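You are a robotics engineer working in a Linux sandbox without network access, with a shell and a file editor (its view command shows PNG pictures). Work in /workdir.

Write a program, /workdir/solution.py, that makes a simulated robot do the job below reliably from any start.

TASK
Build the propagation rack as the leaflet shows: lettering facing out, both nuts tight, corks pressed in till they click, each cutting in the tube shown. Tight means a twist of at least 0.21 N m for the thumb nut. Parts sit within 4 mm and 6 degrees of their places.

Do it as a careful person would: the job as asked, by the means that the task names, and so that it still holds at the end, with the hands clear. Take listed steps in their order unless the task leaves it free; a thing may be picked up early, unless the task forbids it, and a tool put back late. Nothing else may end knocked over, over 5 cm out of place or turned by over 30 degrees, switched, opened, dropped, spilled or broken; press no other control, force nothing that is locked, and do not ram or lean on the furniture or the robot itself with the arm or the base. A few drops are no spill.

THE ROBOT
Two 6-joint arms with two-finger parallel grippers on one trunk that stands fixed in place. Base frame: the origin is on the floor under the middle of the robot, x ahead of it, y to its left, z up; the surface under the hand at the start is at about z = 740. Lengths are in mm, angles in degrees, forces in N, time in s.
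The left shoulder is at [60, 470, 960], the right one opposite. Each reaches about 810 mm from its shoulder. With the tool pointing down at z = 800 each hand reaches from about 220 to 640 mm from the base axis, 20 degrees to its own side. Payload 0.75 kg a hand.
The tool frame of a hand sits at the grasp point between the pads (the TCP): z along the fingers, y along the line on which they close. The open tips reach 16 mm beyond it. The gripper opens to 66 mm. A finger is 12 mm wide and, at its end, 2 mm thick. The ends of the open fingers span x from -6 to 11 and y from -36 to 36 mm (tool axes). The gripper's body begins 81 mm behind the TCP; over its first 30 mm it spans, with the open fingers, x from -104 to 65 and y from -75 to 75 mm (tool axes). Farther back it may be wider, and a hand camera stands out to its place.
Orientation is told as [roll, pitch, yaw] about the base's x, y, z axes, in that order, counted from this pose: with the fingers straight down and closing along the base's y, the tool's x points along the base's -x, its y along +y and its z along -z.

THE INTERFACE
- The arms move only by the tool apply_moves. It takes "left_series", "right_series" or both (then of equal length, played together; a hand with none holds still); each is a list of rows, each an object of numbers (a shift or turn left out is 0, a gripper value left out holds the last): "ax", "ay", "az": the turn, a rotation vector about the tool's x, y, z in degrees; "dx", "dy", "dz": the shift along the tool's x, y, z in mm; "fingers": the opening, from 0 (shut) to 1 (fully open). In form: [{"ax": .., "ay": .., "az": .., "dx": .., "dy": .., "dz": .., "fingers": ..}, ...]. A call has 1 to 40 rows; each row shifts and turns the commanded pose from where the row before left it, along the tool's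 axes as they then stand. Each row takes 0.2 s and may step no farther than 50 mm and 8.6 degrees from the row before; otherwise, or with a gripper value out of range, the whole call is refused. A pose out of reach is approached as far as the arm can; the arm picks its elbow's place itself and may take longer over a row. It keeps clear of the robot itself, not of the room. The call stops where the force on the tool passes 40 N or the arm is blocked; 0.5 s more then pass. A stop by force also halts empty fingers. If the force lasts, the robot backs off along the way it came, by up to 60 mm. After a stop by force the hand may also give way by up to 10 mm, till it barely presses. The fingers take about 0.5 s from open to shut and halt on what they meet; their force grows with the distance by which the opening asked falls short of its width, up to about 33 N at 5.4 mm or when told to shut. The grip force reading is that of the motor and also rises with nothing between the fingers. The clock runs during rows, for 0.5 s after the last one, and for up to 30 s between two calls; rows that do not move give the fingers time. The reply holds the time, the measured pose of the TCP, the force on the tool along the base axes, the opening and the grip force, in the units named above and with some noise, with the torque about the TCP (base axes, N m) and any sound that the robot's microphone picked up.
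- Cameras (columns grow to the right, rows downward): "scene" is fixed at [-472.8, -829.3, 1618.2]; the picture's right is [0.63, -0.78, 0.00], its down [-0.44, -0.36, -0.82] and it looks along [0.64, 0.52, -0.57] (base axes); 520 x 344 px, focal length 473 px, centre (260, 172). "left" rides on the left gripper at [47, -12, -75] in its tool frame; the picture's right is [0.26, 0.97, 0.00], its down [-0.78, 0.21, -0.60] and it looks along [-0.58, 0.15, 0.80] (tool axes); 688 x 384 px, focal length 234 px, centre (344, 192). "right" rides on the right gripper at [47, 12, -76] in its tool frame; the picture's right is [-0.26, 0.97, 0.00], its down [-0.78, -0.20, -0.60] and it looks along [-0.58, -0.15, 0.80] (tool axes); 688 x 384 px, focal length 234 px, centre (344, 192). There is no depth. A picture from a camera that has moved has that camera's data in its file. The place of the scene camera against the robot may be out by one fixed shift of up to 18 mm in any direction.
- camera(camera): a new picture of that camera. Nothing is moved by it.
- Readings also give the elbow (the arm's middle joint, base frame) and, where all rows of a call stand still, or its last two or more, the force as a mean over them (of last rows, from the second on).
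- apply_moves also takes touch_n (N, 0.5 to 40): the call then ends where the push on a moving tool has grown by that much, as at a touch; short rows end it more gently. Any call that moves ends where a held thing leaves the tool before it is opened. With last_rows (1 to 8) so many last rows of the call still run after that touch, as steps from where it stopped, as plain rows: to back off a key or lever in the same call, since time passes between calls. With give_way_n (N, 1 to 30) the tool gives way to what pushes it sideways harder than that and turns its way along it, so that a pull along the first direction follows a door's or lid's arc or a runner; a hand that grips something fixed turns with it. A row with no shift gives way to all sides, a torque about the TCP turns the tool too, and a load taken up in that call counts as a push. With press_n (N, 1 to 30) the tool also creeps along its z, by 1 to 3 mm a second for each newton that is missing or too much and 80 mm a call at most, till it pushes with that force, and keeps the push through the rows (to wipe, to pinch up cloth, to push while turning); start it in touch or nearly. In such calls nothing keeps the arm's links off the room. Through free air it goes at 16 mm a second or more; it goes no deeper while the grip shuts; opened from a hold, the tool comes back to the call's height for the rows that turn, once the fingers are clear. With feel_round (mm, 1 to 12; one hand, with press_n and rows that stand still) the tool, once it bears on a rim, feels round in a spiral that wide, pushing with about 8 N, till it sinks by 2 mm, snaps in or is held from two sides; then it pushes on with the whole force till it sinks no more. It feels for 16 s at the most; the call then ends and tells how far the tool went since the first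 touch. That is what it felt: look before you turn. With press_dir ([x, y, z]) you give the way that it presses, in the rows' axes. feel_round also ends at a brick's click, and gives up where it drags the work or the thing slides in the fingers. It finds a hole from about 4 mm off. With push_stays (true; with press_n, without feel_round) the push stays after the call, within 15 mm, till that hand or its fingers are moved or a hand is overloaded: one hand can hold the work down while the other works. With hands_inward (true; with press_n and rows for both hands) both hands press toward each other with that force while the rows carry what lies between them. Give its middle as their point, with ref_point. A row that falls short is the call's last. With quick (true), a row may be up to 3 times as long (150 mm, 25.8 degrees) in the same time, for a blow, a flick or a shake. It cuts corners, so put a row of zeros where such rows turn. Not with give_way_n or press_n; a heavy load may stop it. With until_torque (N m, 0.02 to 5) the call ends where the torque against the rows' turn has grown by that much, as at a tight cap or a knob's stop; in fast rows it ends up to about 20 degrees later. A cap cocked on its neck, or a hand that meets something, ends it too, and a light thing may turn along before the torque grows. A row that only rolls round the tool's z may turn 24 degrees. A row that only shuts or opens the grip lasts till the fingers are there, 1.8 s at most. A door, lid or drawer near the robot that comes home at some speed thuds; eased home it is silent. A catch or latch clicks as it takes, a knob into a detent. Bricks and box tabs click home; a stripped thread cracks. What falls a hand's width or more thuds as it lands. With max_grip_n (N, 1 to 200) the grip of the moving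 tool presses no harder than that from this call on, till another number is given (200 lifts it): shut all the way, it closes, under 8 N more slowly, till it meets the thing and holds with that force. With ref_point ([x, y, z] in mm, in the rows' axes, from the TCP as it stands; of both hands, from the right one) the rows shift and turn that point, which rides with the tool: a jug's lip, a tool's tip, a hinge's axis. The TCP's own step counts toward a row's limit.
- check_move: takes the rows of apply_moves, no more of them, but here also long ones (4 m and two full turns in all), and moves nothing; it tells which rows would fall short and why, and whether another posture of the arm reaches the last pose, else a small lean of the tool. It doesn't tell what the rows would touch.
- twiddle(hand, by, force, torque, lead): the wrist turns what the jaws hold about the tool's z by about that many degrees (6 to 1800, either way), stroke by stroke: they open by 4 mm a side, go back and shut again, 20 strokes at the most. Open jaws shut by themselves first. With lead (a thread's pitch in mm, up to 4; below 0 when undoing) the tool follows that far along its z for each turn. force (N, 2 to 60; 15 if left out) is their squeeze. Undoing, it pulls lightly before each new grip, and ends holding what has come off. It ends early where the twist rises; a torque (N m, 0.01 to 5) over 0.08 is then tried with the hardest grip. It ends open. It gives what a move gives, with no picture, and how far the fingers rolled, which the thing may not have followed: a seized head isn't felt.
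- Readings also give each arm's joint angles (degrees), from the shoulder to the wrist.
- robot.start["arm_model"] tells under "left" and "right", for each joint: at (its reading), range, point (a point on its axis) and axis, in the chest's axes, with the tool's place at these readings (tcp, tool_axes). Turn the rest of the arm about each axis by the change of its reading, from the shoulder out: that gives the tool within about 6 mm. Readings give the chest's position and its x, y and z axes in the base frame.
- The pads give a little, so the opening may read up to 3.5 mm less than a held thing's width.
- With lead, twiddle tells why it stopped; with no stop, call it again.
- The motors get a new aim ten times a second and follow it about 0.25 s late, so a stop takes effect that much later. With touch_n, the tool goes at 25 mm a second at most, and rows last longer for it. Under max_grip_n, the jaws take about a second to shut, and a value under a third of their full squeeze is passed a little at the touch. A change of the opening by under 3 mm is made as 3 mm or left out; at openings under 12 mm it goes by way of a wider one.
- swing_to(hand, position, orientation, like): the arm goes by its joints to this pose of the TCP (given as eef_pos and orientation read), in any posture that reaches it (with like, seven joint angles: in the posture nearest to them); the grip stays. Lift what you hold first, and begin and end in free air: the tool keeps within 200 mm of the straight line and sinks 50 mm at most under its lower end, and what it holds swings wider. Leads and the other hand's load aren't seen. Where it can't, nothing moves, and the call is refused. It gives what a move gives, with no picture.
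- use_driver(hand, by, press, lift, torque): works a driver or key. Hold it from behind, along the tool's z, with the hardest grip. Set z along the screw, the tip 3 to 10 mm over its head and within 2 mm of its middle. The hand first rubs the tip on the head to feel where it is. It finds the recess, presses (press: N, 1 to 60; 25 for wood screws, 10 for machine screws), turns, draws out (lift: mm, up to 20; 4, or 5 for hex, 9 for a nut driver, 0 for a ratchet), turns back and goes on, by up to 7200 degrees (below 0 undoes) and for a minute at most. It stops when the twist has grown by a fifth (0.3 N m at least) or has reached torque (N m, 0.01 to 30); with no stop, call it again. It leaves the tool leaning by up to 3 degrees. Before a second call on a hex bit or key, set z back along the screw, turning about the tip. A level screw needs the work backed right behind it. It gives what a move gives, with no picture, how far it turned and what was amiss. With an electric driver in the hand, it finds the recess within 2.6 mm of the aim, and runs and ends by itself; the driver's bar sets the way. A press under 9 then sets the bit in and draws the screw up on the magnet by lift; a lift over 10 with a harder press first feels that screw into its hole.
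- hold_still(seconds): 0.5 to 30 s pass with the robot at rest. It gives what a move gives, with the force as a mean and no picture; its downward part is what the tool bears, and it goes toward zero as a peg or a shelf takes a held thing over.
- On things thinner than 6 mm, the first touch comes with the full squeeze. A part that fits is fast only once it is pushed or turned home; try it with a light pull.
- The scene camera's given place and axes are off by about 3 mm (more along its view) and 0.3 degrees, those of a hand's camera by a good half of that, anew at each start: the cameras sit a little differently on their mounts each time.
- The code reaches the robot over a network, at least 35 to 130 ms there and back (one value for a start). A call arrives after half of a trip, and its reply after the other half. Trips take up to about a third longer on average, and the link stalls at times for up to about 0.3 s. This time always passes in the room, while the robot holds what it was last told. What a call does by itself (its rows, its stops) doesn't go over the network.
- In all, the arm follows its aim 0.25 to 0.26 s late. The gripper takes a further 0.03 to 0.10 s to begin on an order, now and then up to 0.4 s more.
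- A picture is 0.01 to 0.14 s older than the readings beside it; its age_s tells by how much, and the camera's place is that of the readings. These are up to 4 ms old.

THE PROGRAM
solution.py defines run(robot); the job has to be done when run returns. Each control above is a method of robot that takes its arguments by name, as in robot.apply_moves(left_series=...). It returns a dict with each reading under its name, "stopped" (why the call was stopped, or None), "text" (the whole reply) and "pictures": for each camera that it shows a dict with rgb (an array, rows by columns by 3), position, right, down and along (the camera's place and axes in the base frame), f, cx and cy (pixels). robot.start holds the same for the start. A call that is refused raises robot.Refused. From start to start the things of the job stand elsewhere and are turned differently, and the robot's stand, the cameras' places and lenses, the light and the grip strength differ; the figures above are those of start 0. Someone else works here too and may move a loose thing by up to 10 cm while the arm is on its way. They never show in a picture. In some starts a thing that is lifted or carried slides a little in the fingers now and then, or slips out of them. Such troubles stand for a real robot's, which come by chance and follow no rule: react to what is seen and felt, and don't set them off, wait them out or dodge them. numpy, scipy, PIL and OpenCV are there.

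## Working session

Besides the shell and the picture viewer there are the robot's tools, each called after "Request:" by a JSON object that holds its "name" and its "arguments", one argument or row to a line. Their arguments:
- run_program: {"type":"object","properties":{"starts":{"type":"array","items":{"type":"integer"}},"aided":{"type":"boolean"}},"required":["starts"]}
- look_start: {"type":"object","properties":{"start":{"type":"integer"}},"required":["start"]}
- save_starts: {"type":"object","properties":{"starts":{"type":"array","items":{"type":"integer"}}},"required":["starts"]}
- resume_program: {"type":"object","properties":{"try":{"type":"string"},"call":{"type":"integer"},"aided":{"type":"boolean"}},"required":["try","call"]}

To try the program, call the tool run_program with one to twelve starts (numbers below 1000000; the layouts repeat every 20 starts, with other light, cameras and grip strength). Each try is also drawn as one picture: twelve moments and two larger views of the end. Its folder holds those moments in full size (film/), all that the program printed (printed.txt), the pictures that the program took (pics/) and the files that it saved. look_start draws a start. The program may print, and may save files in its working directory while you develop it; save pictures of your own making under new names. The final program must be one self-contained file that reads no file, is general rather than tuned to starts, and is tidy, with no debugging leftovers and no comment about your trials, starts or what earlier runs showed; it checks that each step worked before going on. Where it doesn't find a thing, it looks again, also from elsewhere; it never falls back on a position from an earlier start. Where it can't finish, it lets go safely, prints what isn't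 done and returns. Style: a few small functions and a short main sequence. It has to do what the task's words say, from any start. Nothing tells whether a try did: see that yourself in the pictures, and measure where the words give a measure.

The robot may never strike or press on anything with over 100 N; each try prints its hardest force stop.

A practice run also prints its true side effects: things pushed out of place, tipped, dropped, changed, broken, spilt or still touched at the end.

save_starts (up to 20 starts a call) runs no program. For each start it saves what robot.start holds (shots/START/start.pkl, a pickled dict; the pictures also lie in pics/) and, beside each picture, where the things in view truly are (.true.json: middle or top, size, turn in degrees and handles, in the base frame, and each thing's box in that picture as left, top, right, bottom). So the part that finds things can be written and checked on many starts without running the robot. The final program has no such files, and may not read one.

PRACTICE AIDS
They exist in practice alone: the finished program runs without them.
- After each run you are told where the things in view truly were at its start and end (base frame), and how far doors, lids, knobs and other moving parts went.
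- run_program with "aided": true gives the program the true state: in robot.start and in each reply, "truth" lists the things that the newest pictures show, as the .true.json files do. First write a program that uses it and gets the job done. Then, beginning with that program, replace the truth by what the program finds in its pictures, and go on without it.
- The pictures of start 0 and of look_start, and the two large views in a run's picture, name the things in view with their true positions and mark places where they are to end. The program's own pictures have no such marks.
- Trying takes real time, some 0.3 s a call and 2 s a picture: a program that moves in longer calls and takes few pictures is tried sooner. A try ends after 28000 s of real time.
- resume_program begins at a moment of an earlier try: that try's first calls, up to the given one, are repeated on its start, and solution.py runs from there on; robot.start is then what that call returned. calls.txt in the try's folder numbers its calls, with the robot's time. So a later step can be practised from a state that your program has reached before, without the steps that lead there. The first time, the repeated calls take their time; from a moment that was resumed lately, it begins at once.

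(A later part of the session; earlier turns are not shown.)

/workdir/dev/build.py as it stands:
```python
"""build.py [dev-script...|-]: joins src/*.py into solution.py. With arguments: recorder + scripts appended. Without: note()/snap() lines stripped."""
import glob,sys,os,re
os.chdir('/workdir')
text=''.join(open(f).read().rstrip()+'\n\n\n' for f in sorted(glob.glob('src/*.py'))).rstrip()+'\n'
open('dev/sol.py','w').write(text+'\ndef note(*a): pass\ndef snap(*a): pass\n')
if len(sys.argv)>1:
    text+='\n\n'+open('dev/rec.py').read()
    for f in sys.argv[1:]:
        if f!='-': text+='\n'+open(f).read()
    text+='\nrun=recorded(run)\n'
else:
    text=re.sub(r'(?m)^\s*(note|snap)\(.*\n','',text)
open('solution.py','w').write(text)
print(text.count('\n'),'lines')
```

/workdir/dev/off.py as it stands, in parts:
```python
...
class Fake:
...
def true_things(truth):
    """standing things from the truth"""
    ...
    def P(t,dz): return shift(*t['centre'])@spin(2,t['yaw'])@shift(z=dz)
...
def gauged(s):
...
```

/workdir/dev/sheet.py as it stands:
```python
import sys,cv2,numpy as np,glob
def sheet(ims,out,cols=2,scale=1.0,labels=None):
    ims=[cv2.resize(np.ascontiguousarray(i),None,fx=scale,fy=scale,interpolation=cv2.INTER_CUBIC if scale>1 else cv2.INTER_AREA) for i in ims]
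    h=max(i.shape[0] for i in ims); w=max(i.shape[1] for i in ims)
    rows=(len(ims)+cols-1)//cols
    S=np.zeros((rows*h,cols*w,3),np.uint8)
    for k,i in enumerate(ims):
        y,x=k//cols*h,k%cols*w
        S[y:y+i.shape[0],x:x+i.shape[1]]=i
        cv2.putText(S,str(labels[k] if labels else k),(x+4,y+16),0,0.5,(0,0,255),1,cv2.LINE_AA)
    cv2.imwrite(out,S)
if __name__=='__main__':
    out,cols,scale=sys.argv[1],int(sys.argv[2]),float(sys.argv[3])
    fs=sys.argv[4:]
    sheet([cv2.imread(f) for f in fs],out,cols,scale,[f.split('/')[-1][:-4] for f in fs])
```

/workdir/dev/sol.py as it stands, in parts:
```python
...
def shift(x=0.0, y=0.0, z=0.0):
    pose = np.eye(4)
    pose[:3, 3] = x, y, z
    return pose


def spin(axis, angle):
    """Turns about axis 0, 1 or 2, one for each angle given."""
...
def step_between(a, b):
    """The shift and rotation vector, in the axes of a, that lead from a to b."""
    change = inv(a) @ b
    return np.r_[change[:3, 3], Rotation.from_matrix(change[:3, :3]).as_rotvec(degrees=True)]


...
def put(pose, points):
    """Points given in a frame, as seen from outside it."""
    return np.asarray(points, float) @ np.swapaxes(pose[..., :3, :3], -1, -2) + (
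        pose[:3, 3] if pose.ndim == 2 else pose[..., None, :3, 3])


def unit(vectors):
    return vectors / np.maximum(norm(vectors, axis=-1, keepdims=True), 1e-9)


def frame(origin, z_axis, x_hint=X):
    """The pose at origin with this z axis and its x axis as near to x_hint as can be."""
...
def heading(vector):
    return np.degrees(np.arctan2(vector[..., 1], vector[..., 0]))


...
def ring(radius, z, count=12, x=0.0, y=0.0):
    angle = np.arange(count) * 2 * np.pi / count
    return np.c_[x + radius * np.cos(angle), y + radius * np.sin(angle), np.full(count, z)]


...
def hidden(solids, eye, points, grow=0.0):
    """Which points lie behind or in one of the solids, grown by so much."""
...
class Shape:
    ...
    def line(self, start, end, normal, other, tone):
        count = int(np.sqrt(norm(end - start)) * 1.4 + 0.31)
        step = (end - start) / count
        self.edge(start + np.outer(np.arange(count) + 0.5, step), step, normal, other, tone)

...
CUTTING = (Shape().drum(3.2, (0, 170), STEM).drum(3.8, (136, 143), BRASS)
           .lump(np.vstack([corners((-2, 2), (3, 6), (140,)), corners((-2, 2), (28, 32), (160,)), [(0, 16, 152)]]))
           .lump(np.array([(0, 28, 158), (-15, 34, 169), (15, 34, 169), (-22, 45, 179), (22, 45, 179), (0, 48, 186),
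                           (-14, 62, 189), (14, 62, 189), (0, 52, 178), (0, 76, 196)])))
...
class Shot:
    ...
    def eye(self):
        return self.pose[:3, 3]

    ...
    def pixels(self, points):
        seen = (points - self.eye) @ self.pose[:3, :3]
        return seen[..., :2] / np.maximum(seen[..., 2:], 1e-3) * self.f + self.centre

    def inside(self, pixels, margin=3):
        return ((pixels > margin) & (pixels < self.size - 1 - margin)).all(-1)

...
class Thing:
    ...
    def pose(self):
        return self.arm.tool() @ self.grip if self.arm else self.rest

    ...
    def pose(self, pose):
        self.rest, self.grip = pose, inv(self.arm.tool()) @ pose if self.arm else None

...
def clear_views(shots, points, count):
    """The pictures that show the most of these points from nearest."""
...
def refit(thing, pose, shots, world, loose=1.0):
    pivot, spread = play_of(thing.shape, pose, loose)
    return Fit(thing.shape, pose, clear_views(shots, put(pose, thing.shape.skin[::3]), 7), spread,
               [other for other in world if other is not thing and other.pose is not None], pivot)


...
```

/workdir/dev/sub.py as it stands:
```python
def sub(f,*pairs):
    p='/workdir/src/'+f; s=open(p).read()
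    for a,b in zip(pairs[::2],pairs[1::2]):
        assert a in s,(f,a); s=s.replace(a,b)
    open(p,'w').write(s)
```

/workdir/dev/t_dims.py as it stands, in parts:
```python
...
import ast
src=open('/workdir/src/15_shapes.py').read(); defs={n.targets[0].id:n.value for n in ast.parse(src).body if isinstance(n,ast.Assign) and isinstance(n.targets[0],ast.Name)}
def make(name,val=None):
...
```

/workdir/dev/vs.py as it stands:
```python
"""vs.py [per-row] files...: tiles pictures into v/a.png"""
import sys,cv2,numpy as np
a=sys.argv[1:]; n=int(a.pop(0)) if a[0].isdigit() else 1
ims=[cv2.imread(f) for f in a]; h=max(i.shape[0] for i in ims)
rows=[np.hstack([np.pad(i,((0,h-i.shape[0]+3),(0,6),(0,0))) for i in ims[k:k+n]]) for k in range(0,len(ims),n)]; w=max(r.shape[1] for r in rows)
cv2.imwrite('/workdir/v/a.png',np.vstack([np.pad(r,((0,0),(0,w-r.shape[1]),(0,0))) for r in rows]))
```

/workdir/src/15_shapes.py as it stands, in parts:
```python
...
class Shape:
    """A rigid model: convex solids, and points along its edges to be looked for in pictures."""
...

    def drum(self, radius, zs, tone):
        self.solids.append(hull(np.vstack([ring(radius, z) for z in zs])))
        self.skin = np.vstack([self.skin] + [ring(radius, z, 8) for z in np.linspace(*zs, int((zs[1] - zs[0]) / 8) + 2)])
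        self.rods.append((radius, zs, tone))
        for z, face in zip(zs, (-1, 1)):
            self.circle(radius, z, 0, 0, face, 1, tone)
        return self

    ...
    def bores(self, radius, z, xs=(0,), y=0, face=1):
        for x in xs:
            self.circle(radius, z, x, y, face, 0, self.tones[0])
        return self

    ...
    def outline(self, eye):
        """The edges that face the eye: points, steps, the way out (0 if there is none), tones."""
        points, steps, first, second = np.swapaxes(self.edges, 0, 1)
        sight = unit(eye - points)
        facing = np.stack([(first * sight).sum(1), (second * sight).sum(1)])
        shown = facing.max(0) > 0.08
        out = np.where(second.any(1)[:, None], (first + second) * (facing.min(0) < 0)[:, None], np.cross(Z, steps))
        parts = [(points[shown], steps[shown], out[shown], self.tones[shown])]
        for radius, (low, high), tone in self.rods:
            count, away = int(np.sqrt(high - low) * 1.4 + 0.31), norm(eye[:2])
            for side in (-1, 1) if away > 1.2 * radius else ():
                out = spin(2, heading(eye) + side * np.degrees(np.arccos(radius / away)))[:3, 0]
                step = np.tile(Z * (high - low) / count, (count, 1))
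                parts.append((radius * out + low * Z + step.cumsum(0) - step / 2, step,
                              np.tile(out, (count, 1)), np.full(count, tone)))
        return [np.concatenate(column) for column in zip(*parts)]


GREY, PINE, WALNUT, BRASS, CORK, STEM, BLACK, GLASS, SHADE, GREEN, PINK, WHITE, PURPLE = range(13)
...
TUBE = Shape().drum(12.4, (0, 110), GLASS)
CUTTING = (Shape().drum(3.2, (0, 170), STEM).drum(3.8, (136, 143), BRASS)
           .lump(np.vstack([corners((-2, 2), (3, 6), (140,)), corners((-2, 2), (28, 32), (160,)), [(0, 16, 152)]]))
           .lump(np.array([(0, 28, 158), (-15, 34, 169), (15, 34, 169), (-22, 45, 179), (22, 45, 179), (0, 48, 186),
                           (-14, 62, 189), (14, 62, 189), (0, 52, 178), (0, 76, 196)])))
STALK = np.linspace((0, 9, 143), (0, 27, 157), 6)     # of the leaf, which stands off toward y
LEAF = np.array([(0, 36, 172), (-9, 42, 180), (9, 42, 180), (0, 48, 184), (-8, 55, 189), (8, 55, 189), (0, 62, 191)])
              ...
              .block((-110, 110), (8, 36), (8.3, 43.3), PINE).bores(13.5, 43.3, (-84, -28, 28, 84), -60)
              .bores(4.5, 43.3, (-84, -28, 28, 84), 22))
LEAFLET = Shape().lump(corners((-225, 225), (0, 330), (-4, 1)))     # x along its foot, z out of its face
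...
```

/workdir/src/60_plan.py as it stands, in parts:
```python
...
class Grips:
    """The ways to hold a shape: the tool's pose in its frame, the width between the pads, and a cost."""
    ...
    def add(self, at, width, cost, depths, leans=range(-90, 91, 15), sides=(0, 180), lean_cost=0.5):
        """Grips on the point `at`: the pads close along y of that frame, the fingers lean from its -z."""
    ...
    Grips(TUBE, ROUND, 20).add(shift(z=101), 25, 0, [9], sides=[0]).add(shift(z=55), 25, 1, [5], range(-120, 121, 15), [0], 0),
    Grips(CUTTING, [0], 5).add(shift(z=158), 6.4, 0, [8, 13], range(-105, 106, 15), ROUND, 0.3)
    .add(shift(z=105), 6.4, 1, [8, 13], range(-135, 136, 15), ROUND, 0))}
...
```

View /workdir/runs/032_start7/film.png

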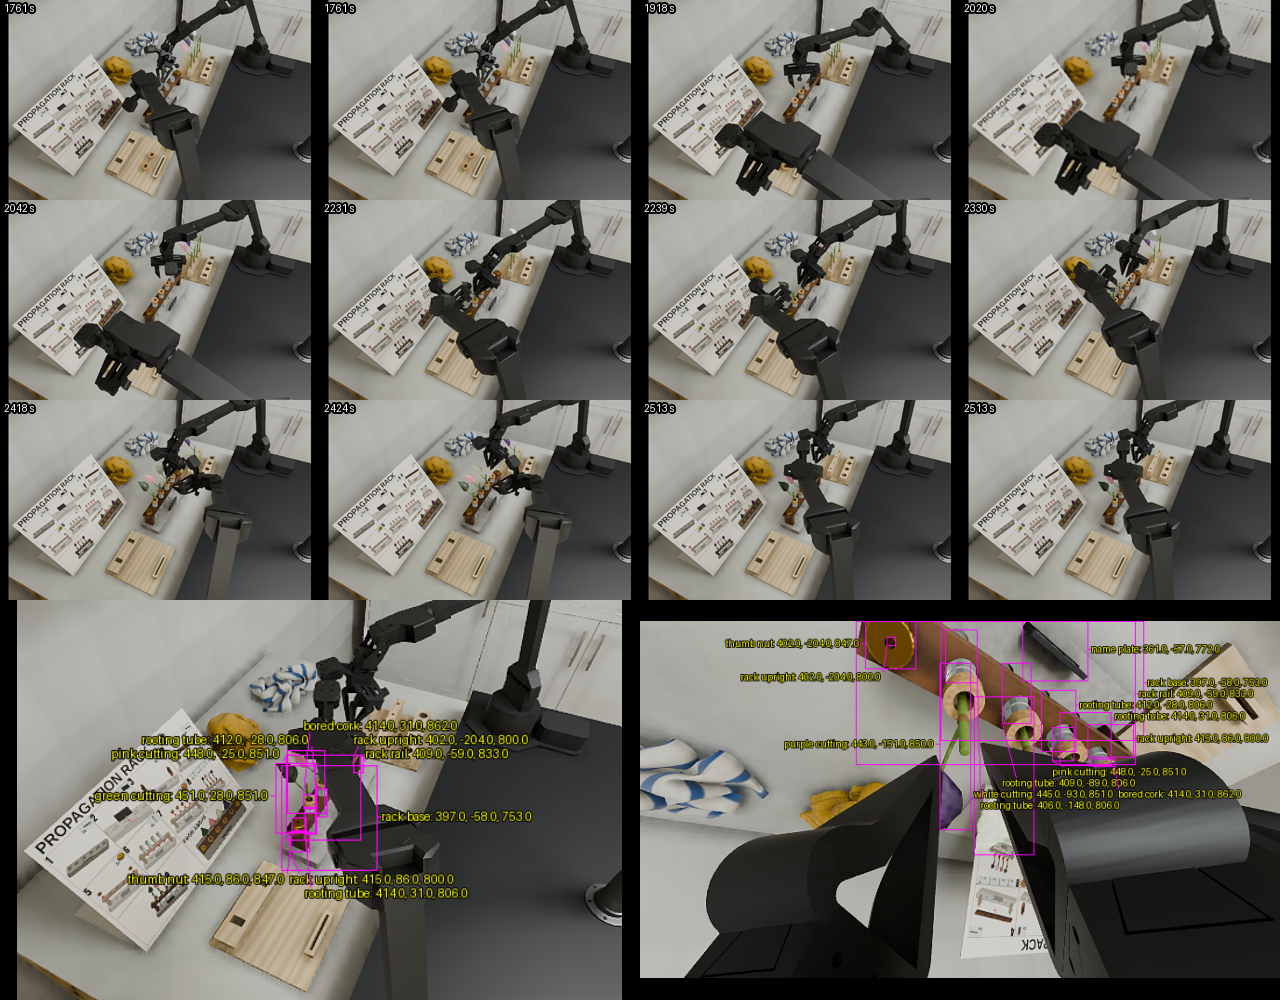

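```bash
cd /workdir; python3 dev/vs.py 2 $(ls runs/032_start7/snap/* | grep "green\|purple"); ls runs/032_start7/film
```

```text
00_1761s.png
01_1761s.png
02_1918s.png
03_2020s.png
04_2042s.png
05_2231s.png
06_2239s.png
07_2330s.png
08_2418s.png
09_2424s.png
10_2513s.png
11_2513s.png
```

View /workdir/v/a.png

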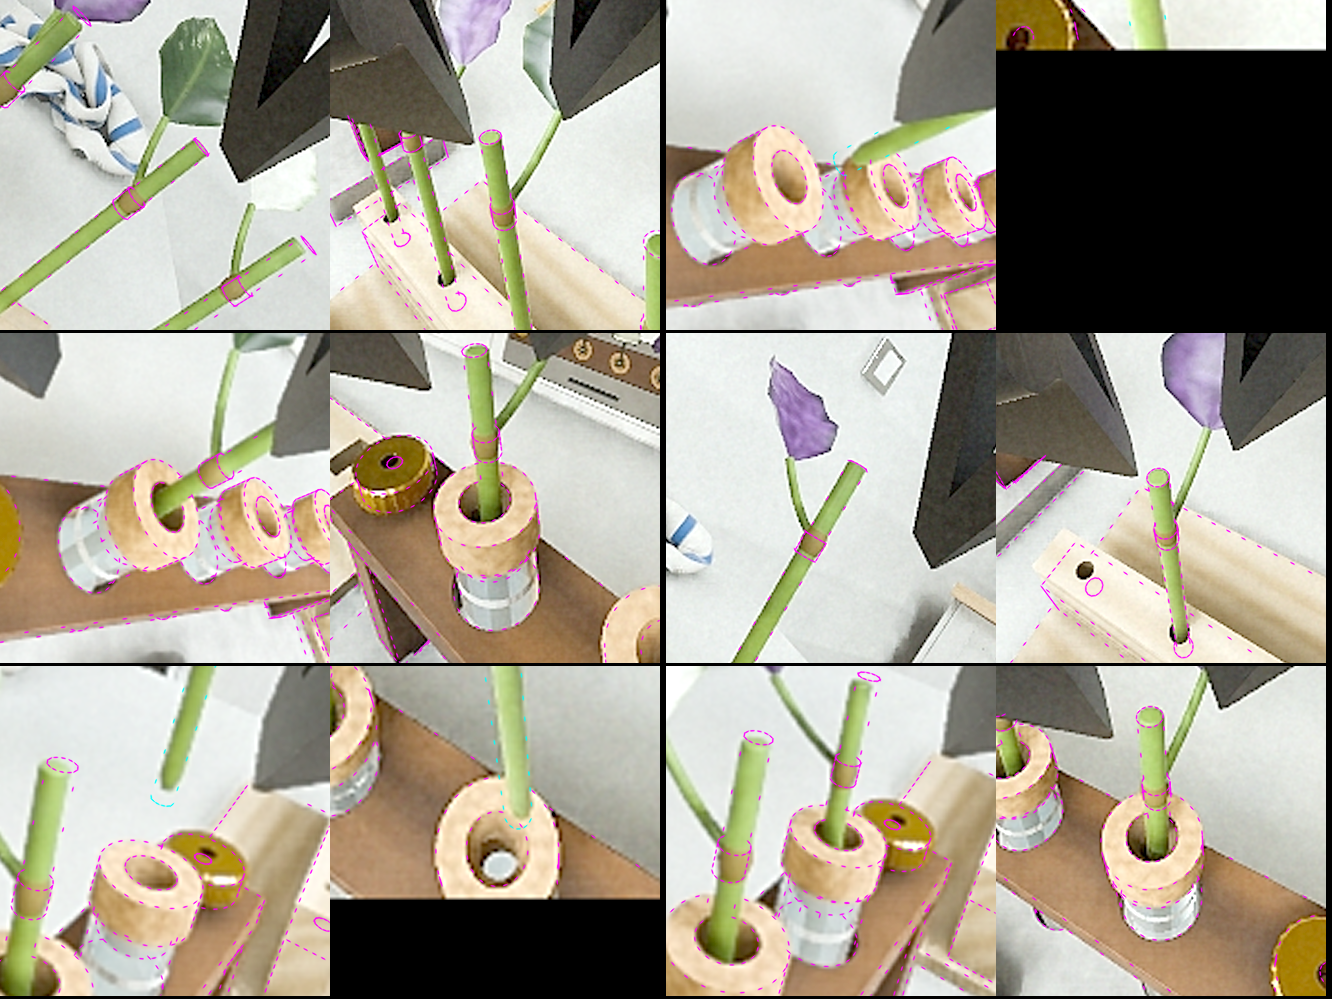

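```bash
cd /workdir; export OMP_NUM_THREADS=1 OPENBLAS_NUM_THREADS=1
cat > dev/t_stalk.py <<'E'
from off import *
ims=[]
for s in(0,7,3):
    arms,shots,truth=gauged(s); tt=true_things(truth)
    for t in [t for t in tt if t.shape is CUTTING][:1]:
        f=refit(t,t.pose,shots,tt,1.3); P=refit(t,f.pose,shots,tt,.6).pose
        k=6; g=np.stack(np.meshgrid([0.],np.arange(-10,85,1/k),np.arange(205,125,-1/k),indexing='ij'),-1)[0].swapaxes(0,1)
        pts=put(P,g.reshape(-1,3)); c=put(P,[0,30,160])
        good=[h for h in shots if h.inside(h.pixels(put(P,[[0,0,130],[0,70,200]]))).all() and not hidden(h.blockers,h.eye,put(P,[[0,10,145],[0,40,175],[0,70,195]])).any()]
        good.sort(key=lambda h:-abs(unit(h.eye-c)@P[:3,0])/norm(h.eye-c))
        h=good[0]; print(s,len(good),abs(unit(h.eye-c)@P[:3,0]),norm(h.eye-c))
        im=cv2.remap(h.rgb,h.pixels(pts).reshape(g.shape[:2]+(2,)).astype('f4'),None,cv2.INTER_CUBIC)[:,:,::-1].copy()
        for y in range(0,85,10): cv2.line(im,((y+10)*k,0),((y+10)*k,999),(255,0,0),1); cv2.putText(im,str(y),((y+10)*k,12),0,.4,(0,0,255))
        for z in range(130,205,10): cv2.line(im,(0,(205-z)*k),(999,(205-z)*k),(255,0,0),1); cv2.putText(im,str(z),(0,(205-z)*k),0,.4,(0,0,255))
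        ims.append(im)
cv2.imwrite('/workdir/v/a.png',np.hstack(ims))
E
python3 dev/build.py - ; python3 dev/t_stalk.py
```

```text
1687 lines
0 11 0.69462234028408 227.672327094507
7 11 0.7336891857131385 223.87269818271741
3 13 0.7027066041289973 219.34573584915736
```

View /workdir/v/a.png

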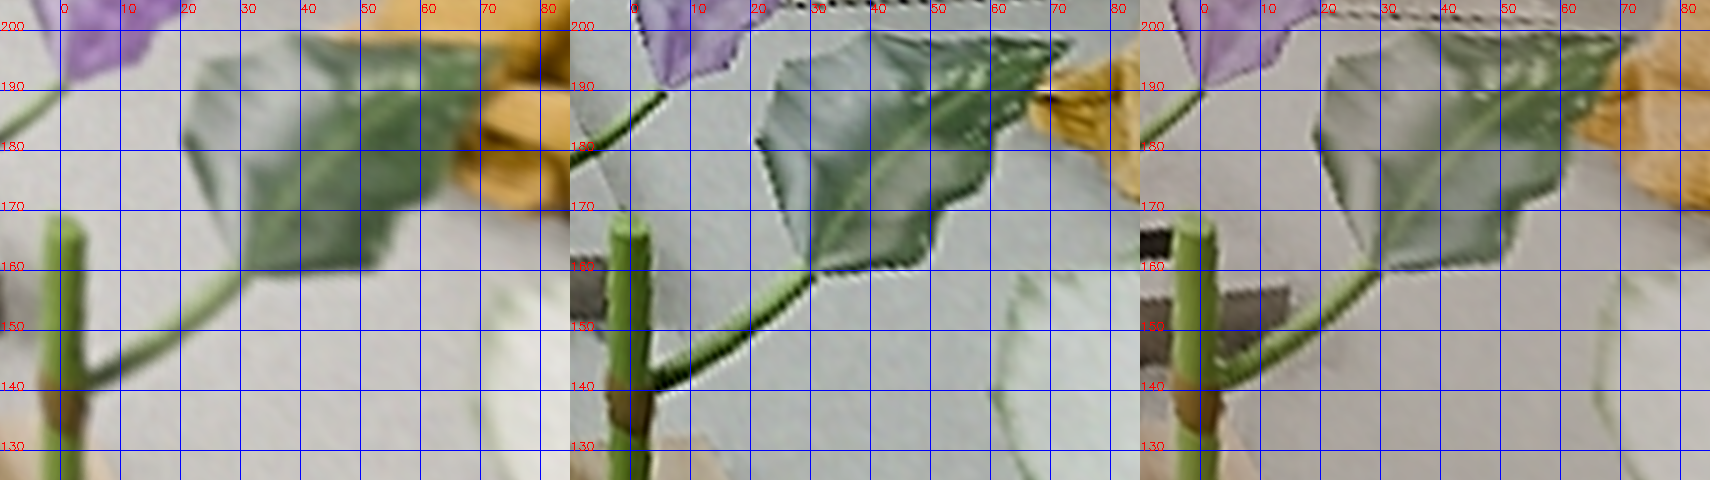

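```bash
cd /workdir/dev; export OMP_NUM_THREADS=1 OPENBLAS_NUM_THREADS=1; python3 - <<'E'
from sub import sub
sub('15_shapes.py','''        self.rods.append((radius, zs, tone))
''','''        self.rod(zs[0] * Z, zs[1] * Z, radius, tone)
''','''    def drum(self''','''    def rod(self, start, end, radius, tone):
        """The two sides of something round, which shift with the viewpoint."""
        self.rods.append((frame(start, np.subtract(end, start)), norm(np.subtract(end, start)), radius, tone))
        return self

    def drum(self''',
'''        for radius, (low, high), tone in self.rods:
            count, away = int(np.sqrt(high - low) * 1.4 + 0.31), norm(eye[:2])
            for side in (-1, 1) if away > 1.2 * radius else ():
                out = spin(2, heading(eye) + side * np.degrees(np.arccos(radius / away)))[:3, 0]
                step = np.tile(Z * (high - low) / count, (count, 1))
                parts.append((radius * out + low * Z + step.cumsum(0) - step / 2, step,
''','''        for pose, length, radius, tone in self.rods:
            count, aside = int(np.sqrt(length) * 1.4 + 0.31), put(inv(pose), eye)[:2]
            for side in (-1, 1) if norm(aside) > 1.2 * radius else ():
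                out = (pose @ spin(2, heading(aside) + side * np.degrees(np.arccos(radius / norm(aside)))))[:3, 0]
                step = np.tile(pose[:3, 2] * length / count, (count, 1))
                parts.append((pose[:3, 3] + radius * out + step.cumsum(0) - step / 2, step,
''',
'''CUTTING = (Shape().drum(3.2, (0, 170), STEM).drum(3.8, (136, 143), BRASS)
''','''CUTTING = (Shape().drum(3.2, (2, 167), STEM).drum(3.7, (134, 141), BRASS)
           .rod((0, 5, 141.5), (0, 18, 149.5), 1.6, STEM).rod((0, 18, 149.5), (0, 30, 159.5), 1.5, STEM)
''',
'STALK = np.linspace((0, 9, 143), (0, 27, 157), 6) ','STALK = np.linspace((0, 9, 143.3), (0, 28, 157.3), 6) ',
'.bores(4.5, 43.3, (-84, -28, 28, 84), 22))','.bores(4.5, 43.3, (-84, -28, 28, 84), 18))')
sub('60_plan.py','Grips(CUTTING, [0], 5).add(shift(z=158)','Grips(CUTTING, [0], 8).add(shift(z=156)')
E
cd ..; python3 dev/build.py -; cat > dev/t_tray.py <<'E'
from off import *
for s in(0,7,3,5):
    arms,shots,truth=gauged(s); tt=true_things(truth)
    tr=[t for t in tt if t.name=='rtray'][0]; P=tr.pose
    out=[]
    for t in tt:
        if t.shape in(CUTTING,TUBE):
            f=refit(t,t.pose,shots,tt,1.3); f=refit(t,f.pose,shots,tt,.6); out.append(np.r_[step_between(P,f.pose),f.match])
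    print(s,np.array(out).round(1))
    k=3; g=np.stack(np.meshgrid(np.arange(-125,125,1/k),np.arange(110,-110,-1/k),[43.3],indexing='xy'),-1)[:,:,0]
    pts=put(P,g.reshape(-1,3)); ims=[]
    for h in clear_views(shots,put(P,ring(80,43)),8):
        ims.append(cv2.remap(h.rgb,h.pixels(pts).reshape(g.shape[:2]+(2,)).astype('f4'),None,cv2.INTER_CUBIC)*(220/h.white))
    im=np.median(ims,0).clip(0,255).astype('u1')[:,:,::-1].copy()
    for y in range(-100,101,20): cv2.line(im,(0,(110-y)*k),(30,(110-y)*k),(255,0,0),1); cv2.putText(im,str(y),(0,(110-y)*k),0,.4,(0,0,255))
    for x in range(-120,121,20): cv2.line(im,((x+125)*k,0),((x+125)*k,30),(255,0,0),1); cv2.putText(im,str(x),((x+125)*k,40),0,.4,(0,0,255))
    if s in(0,7): cv2.imwrite('/workdir/v/g%d.png'%(s>0),im)
E
python3 dev/t_tray.py; python3 dev/vs.py 2 v/g0.png v/g1.png
```

```text
1693 lines
0 [[-82.1 -59.1   8.9   0.7  -0.8   0.    0.6]
 [ 29.   19.    7.6  -3.   -0.6   0.    0.6]
 [-26.2 -58.5   8.5   0.8  -0.6  -0.    0.5]
 [-84.   17.4   7.4  -3.3  -0.1   0.    0.7]
 [ 28.7 -60.    9.4  -0.   -0.4   0.    0.5]
 [ 84.3  19.1   7.6  -3.1  -0.2   0.    0.7]
 [ 84.1 -61.2   9.5  -0.8  -0.1  -0.    0.4]
 [-27.4  18.    7.6  -3.2  -0.4   0.    0.6]]
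7 [[-83.8 -60.3   9.6  -0.4   0.   -0.    0.7]
 [ 28.1  18.3   7.2  -3.6   0.2  -0.    0.8]
 [-28.  -60.1   9.4  -0.4   0.2  -0.    0.7]
 [-83.4  18.3   7.7  -3.5  -0.2   0.    0.8]
 [ 27.9 -59.9   9.2  -0.4   0.2  -0.    0.7]
 [ 84.7  18.4   6.6  -3.6  -0.1   0.    0.7]
 [ 84.6 -59.8   8.6  -0.4   0.2   0.    0.5]
 [-28.1  18.2   7.2  -3.6   0.1  -0.    0.8]]
3 [[-84.4 -59.9   8.2   0.4  -0.   -0.    0.6]
 [ 26.6  18.1   7.1  -3.2  -0.    0.    0.8]
 [-28.5 -59.7   8.5   0.3  -0.1   0.    0.6]
 [-84.8  17.8   7.4  -3.1  -0.2   0.    0.7]
 [ 27.7 -59.3   8.6   0.4  -0.2   0.    0.6]
 [ 81.8  18.3   7.2  -3.3   0.3  -0.    0.7]
 [ 83.4 -59.9   8.4  -0.2   0.1   0.    0.4]
 [-28.7  17.9   7.2  -3.2  -0.3   0.    0.7]]
5 [[-84.2 -60.6   8.9  -0.1   0.3   0.    0.6]
 [ 27.8  18.4   7.2  -3.3  -0.1   0.    0.7]
 [-28.4 -60.1   9.1  -0.1   0.4  -0.    0.6]
 [-84.5  17.    7.3  -3.5   0.   -0.    0.7]
 [ 28.5 -60.6   9.   -0.7   0.   -0.    0.5]
 [ 83.8  18.7   6.7  -3.3   0.1  -0.    0.7]
 [ 83.4 -60.9   8.7  -1.    0.6  -0.    0.4]
 [-28.3  17.6   7.1  -3.4  -0.    0.    0.7]]
```

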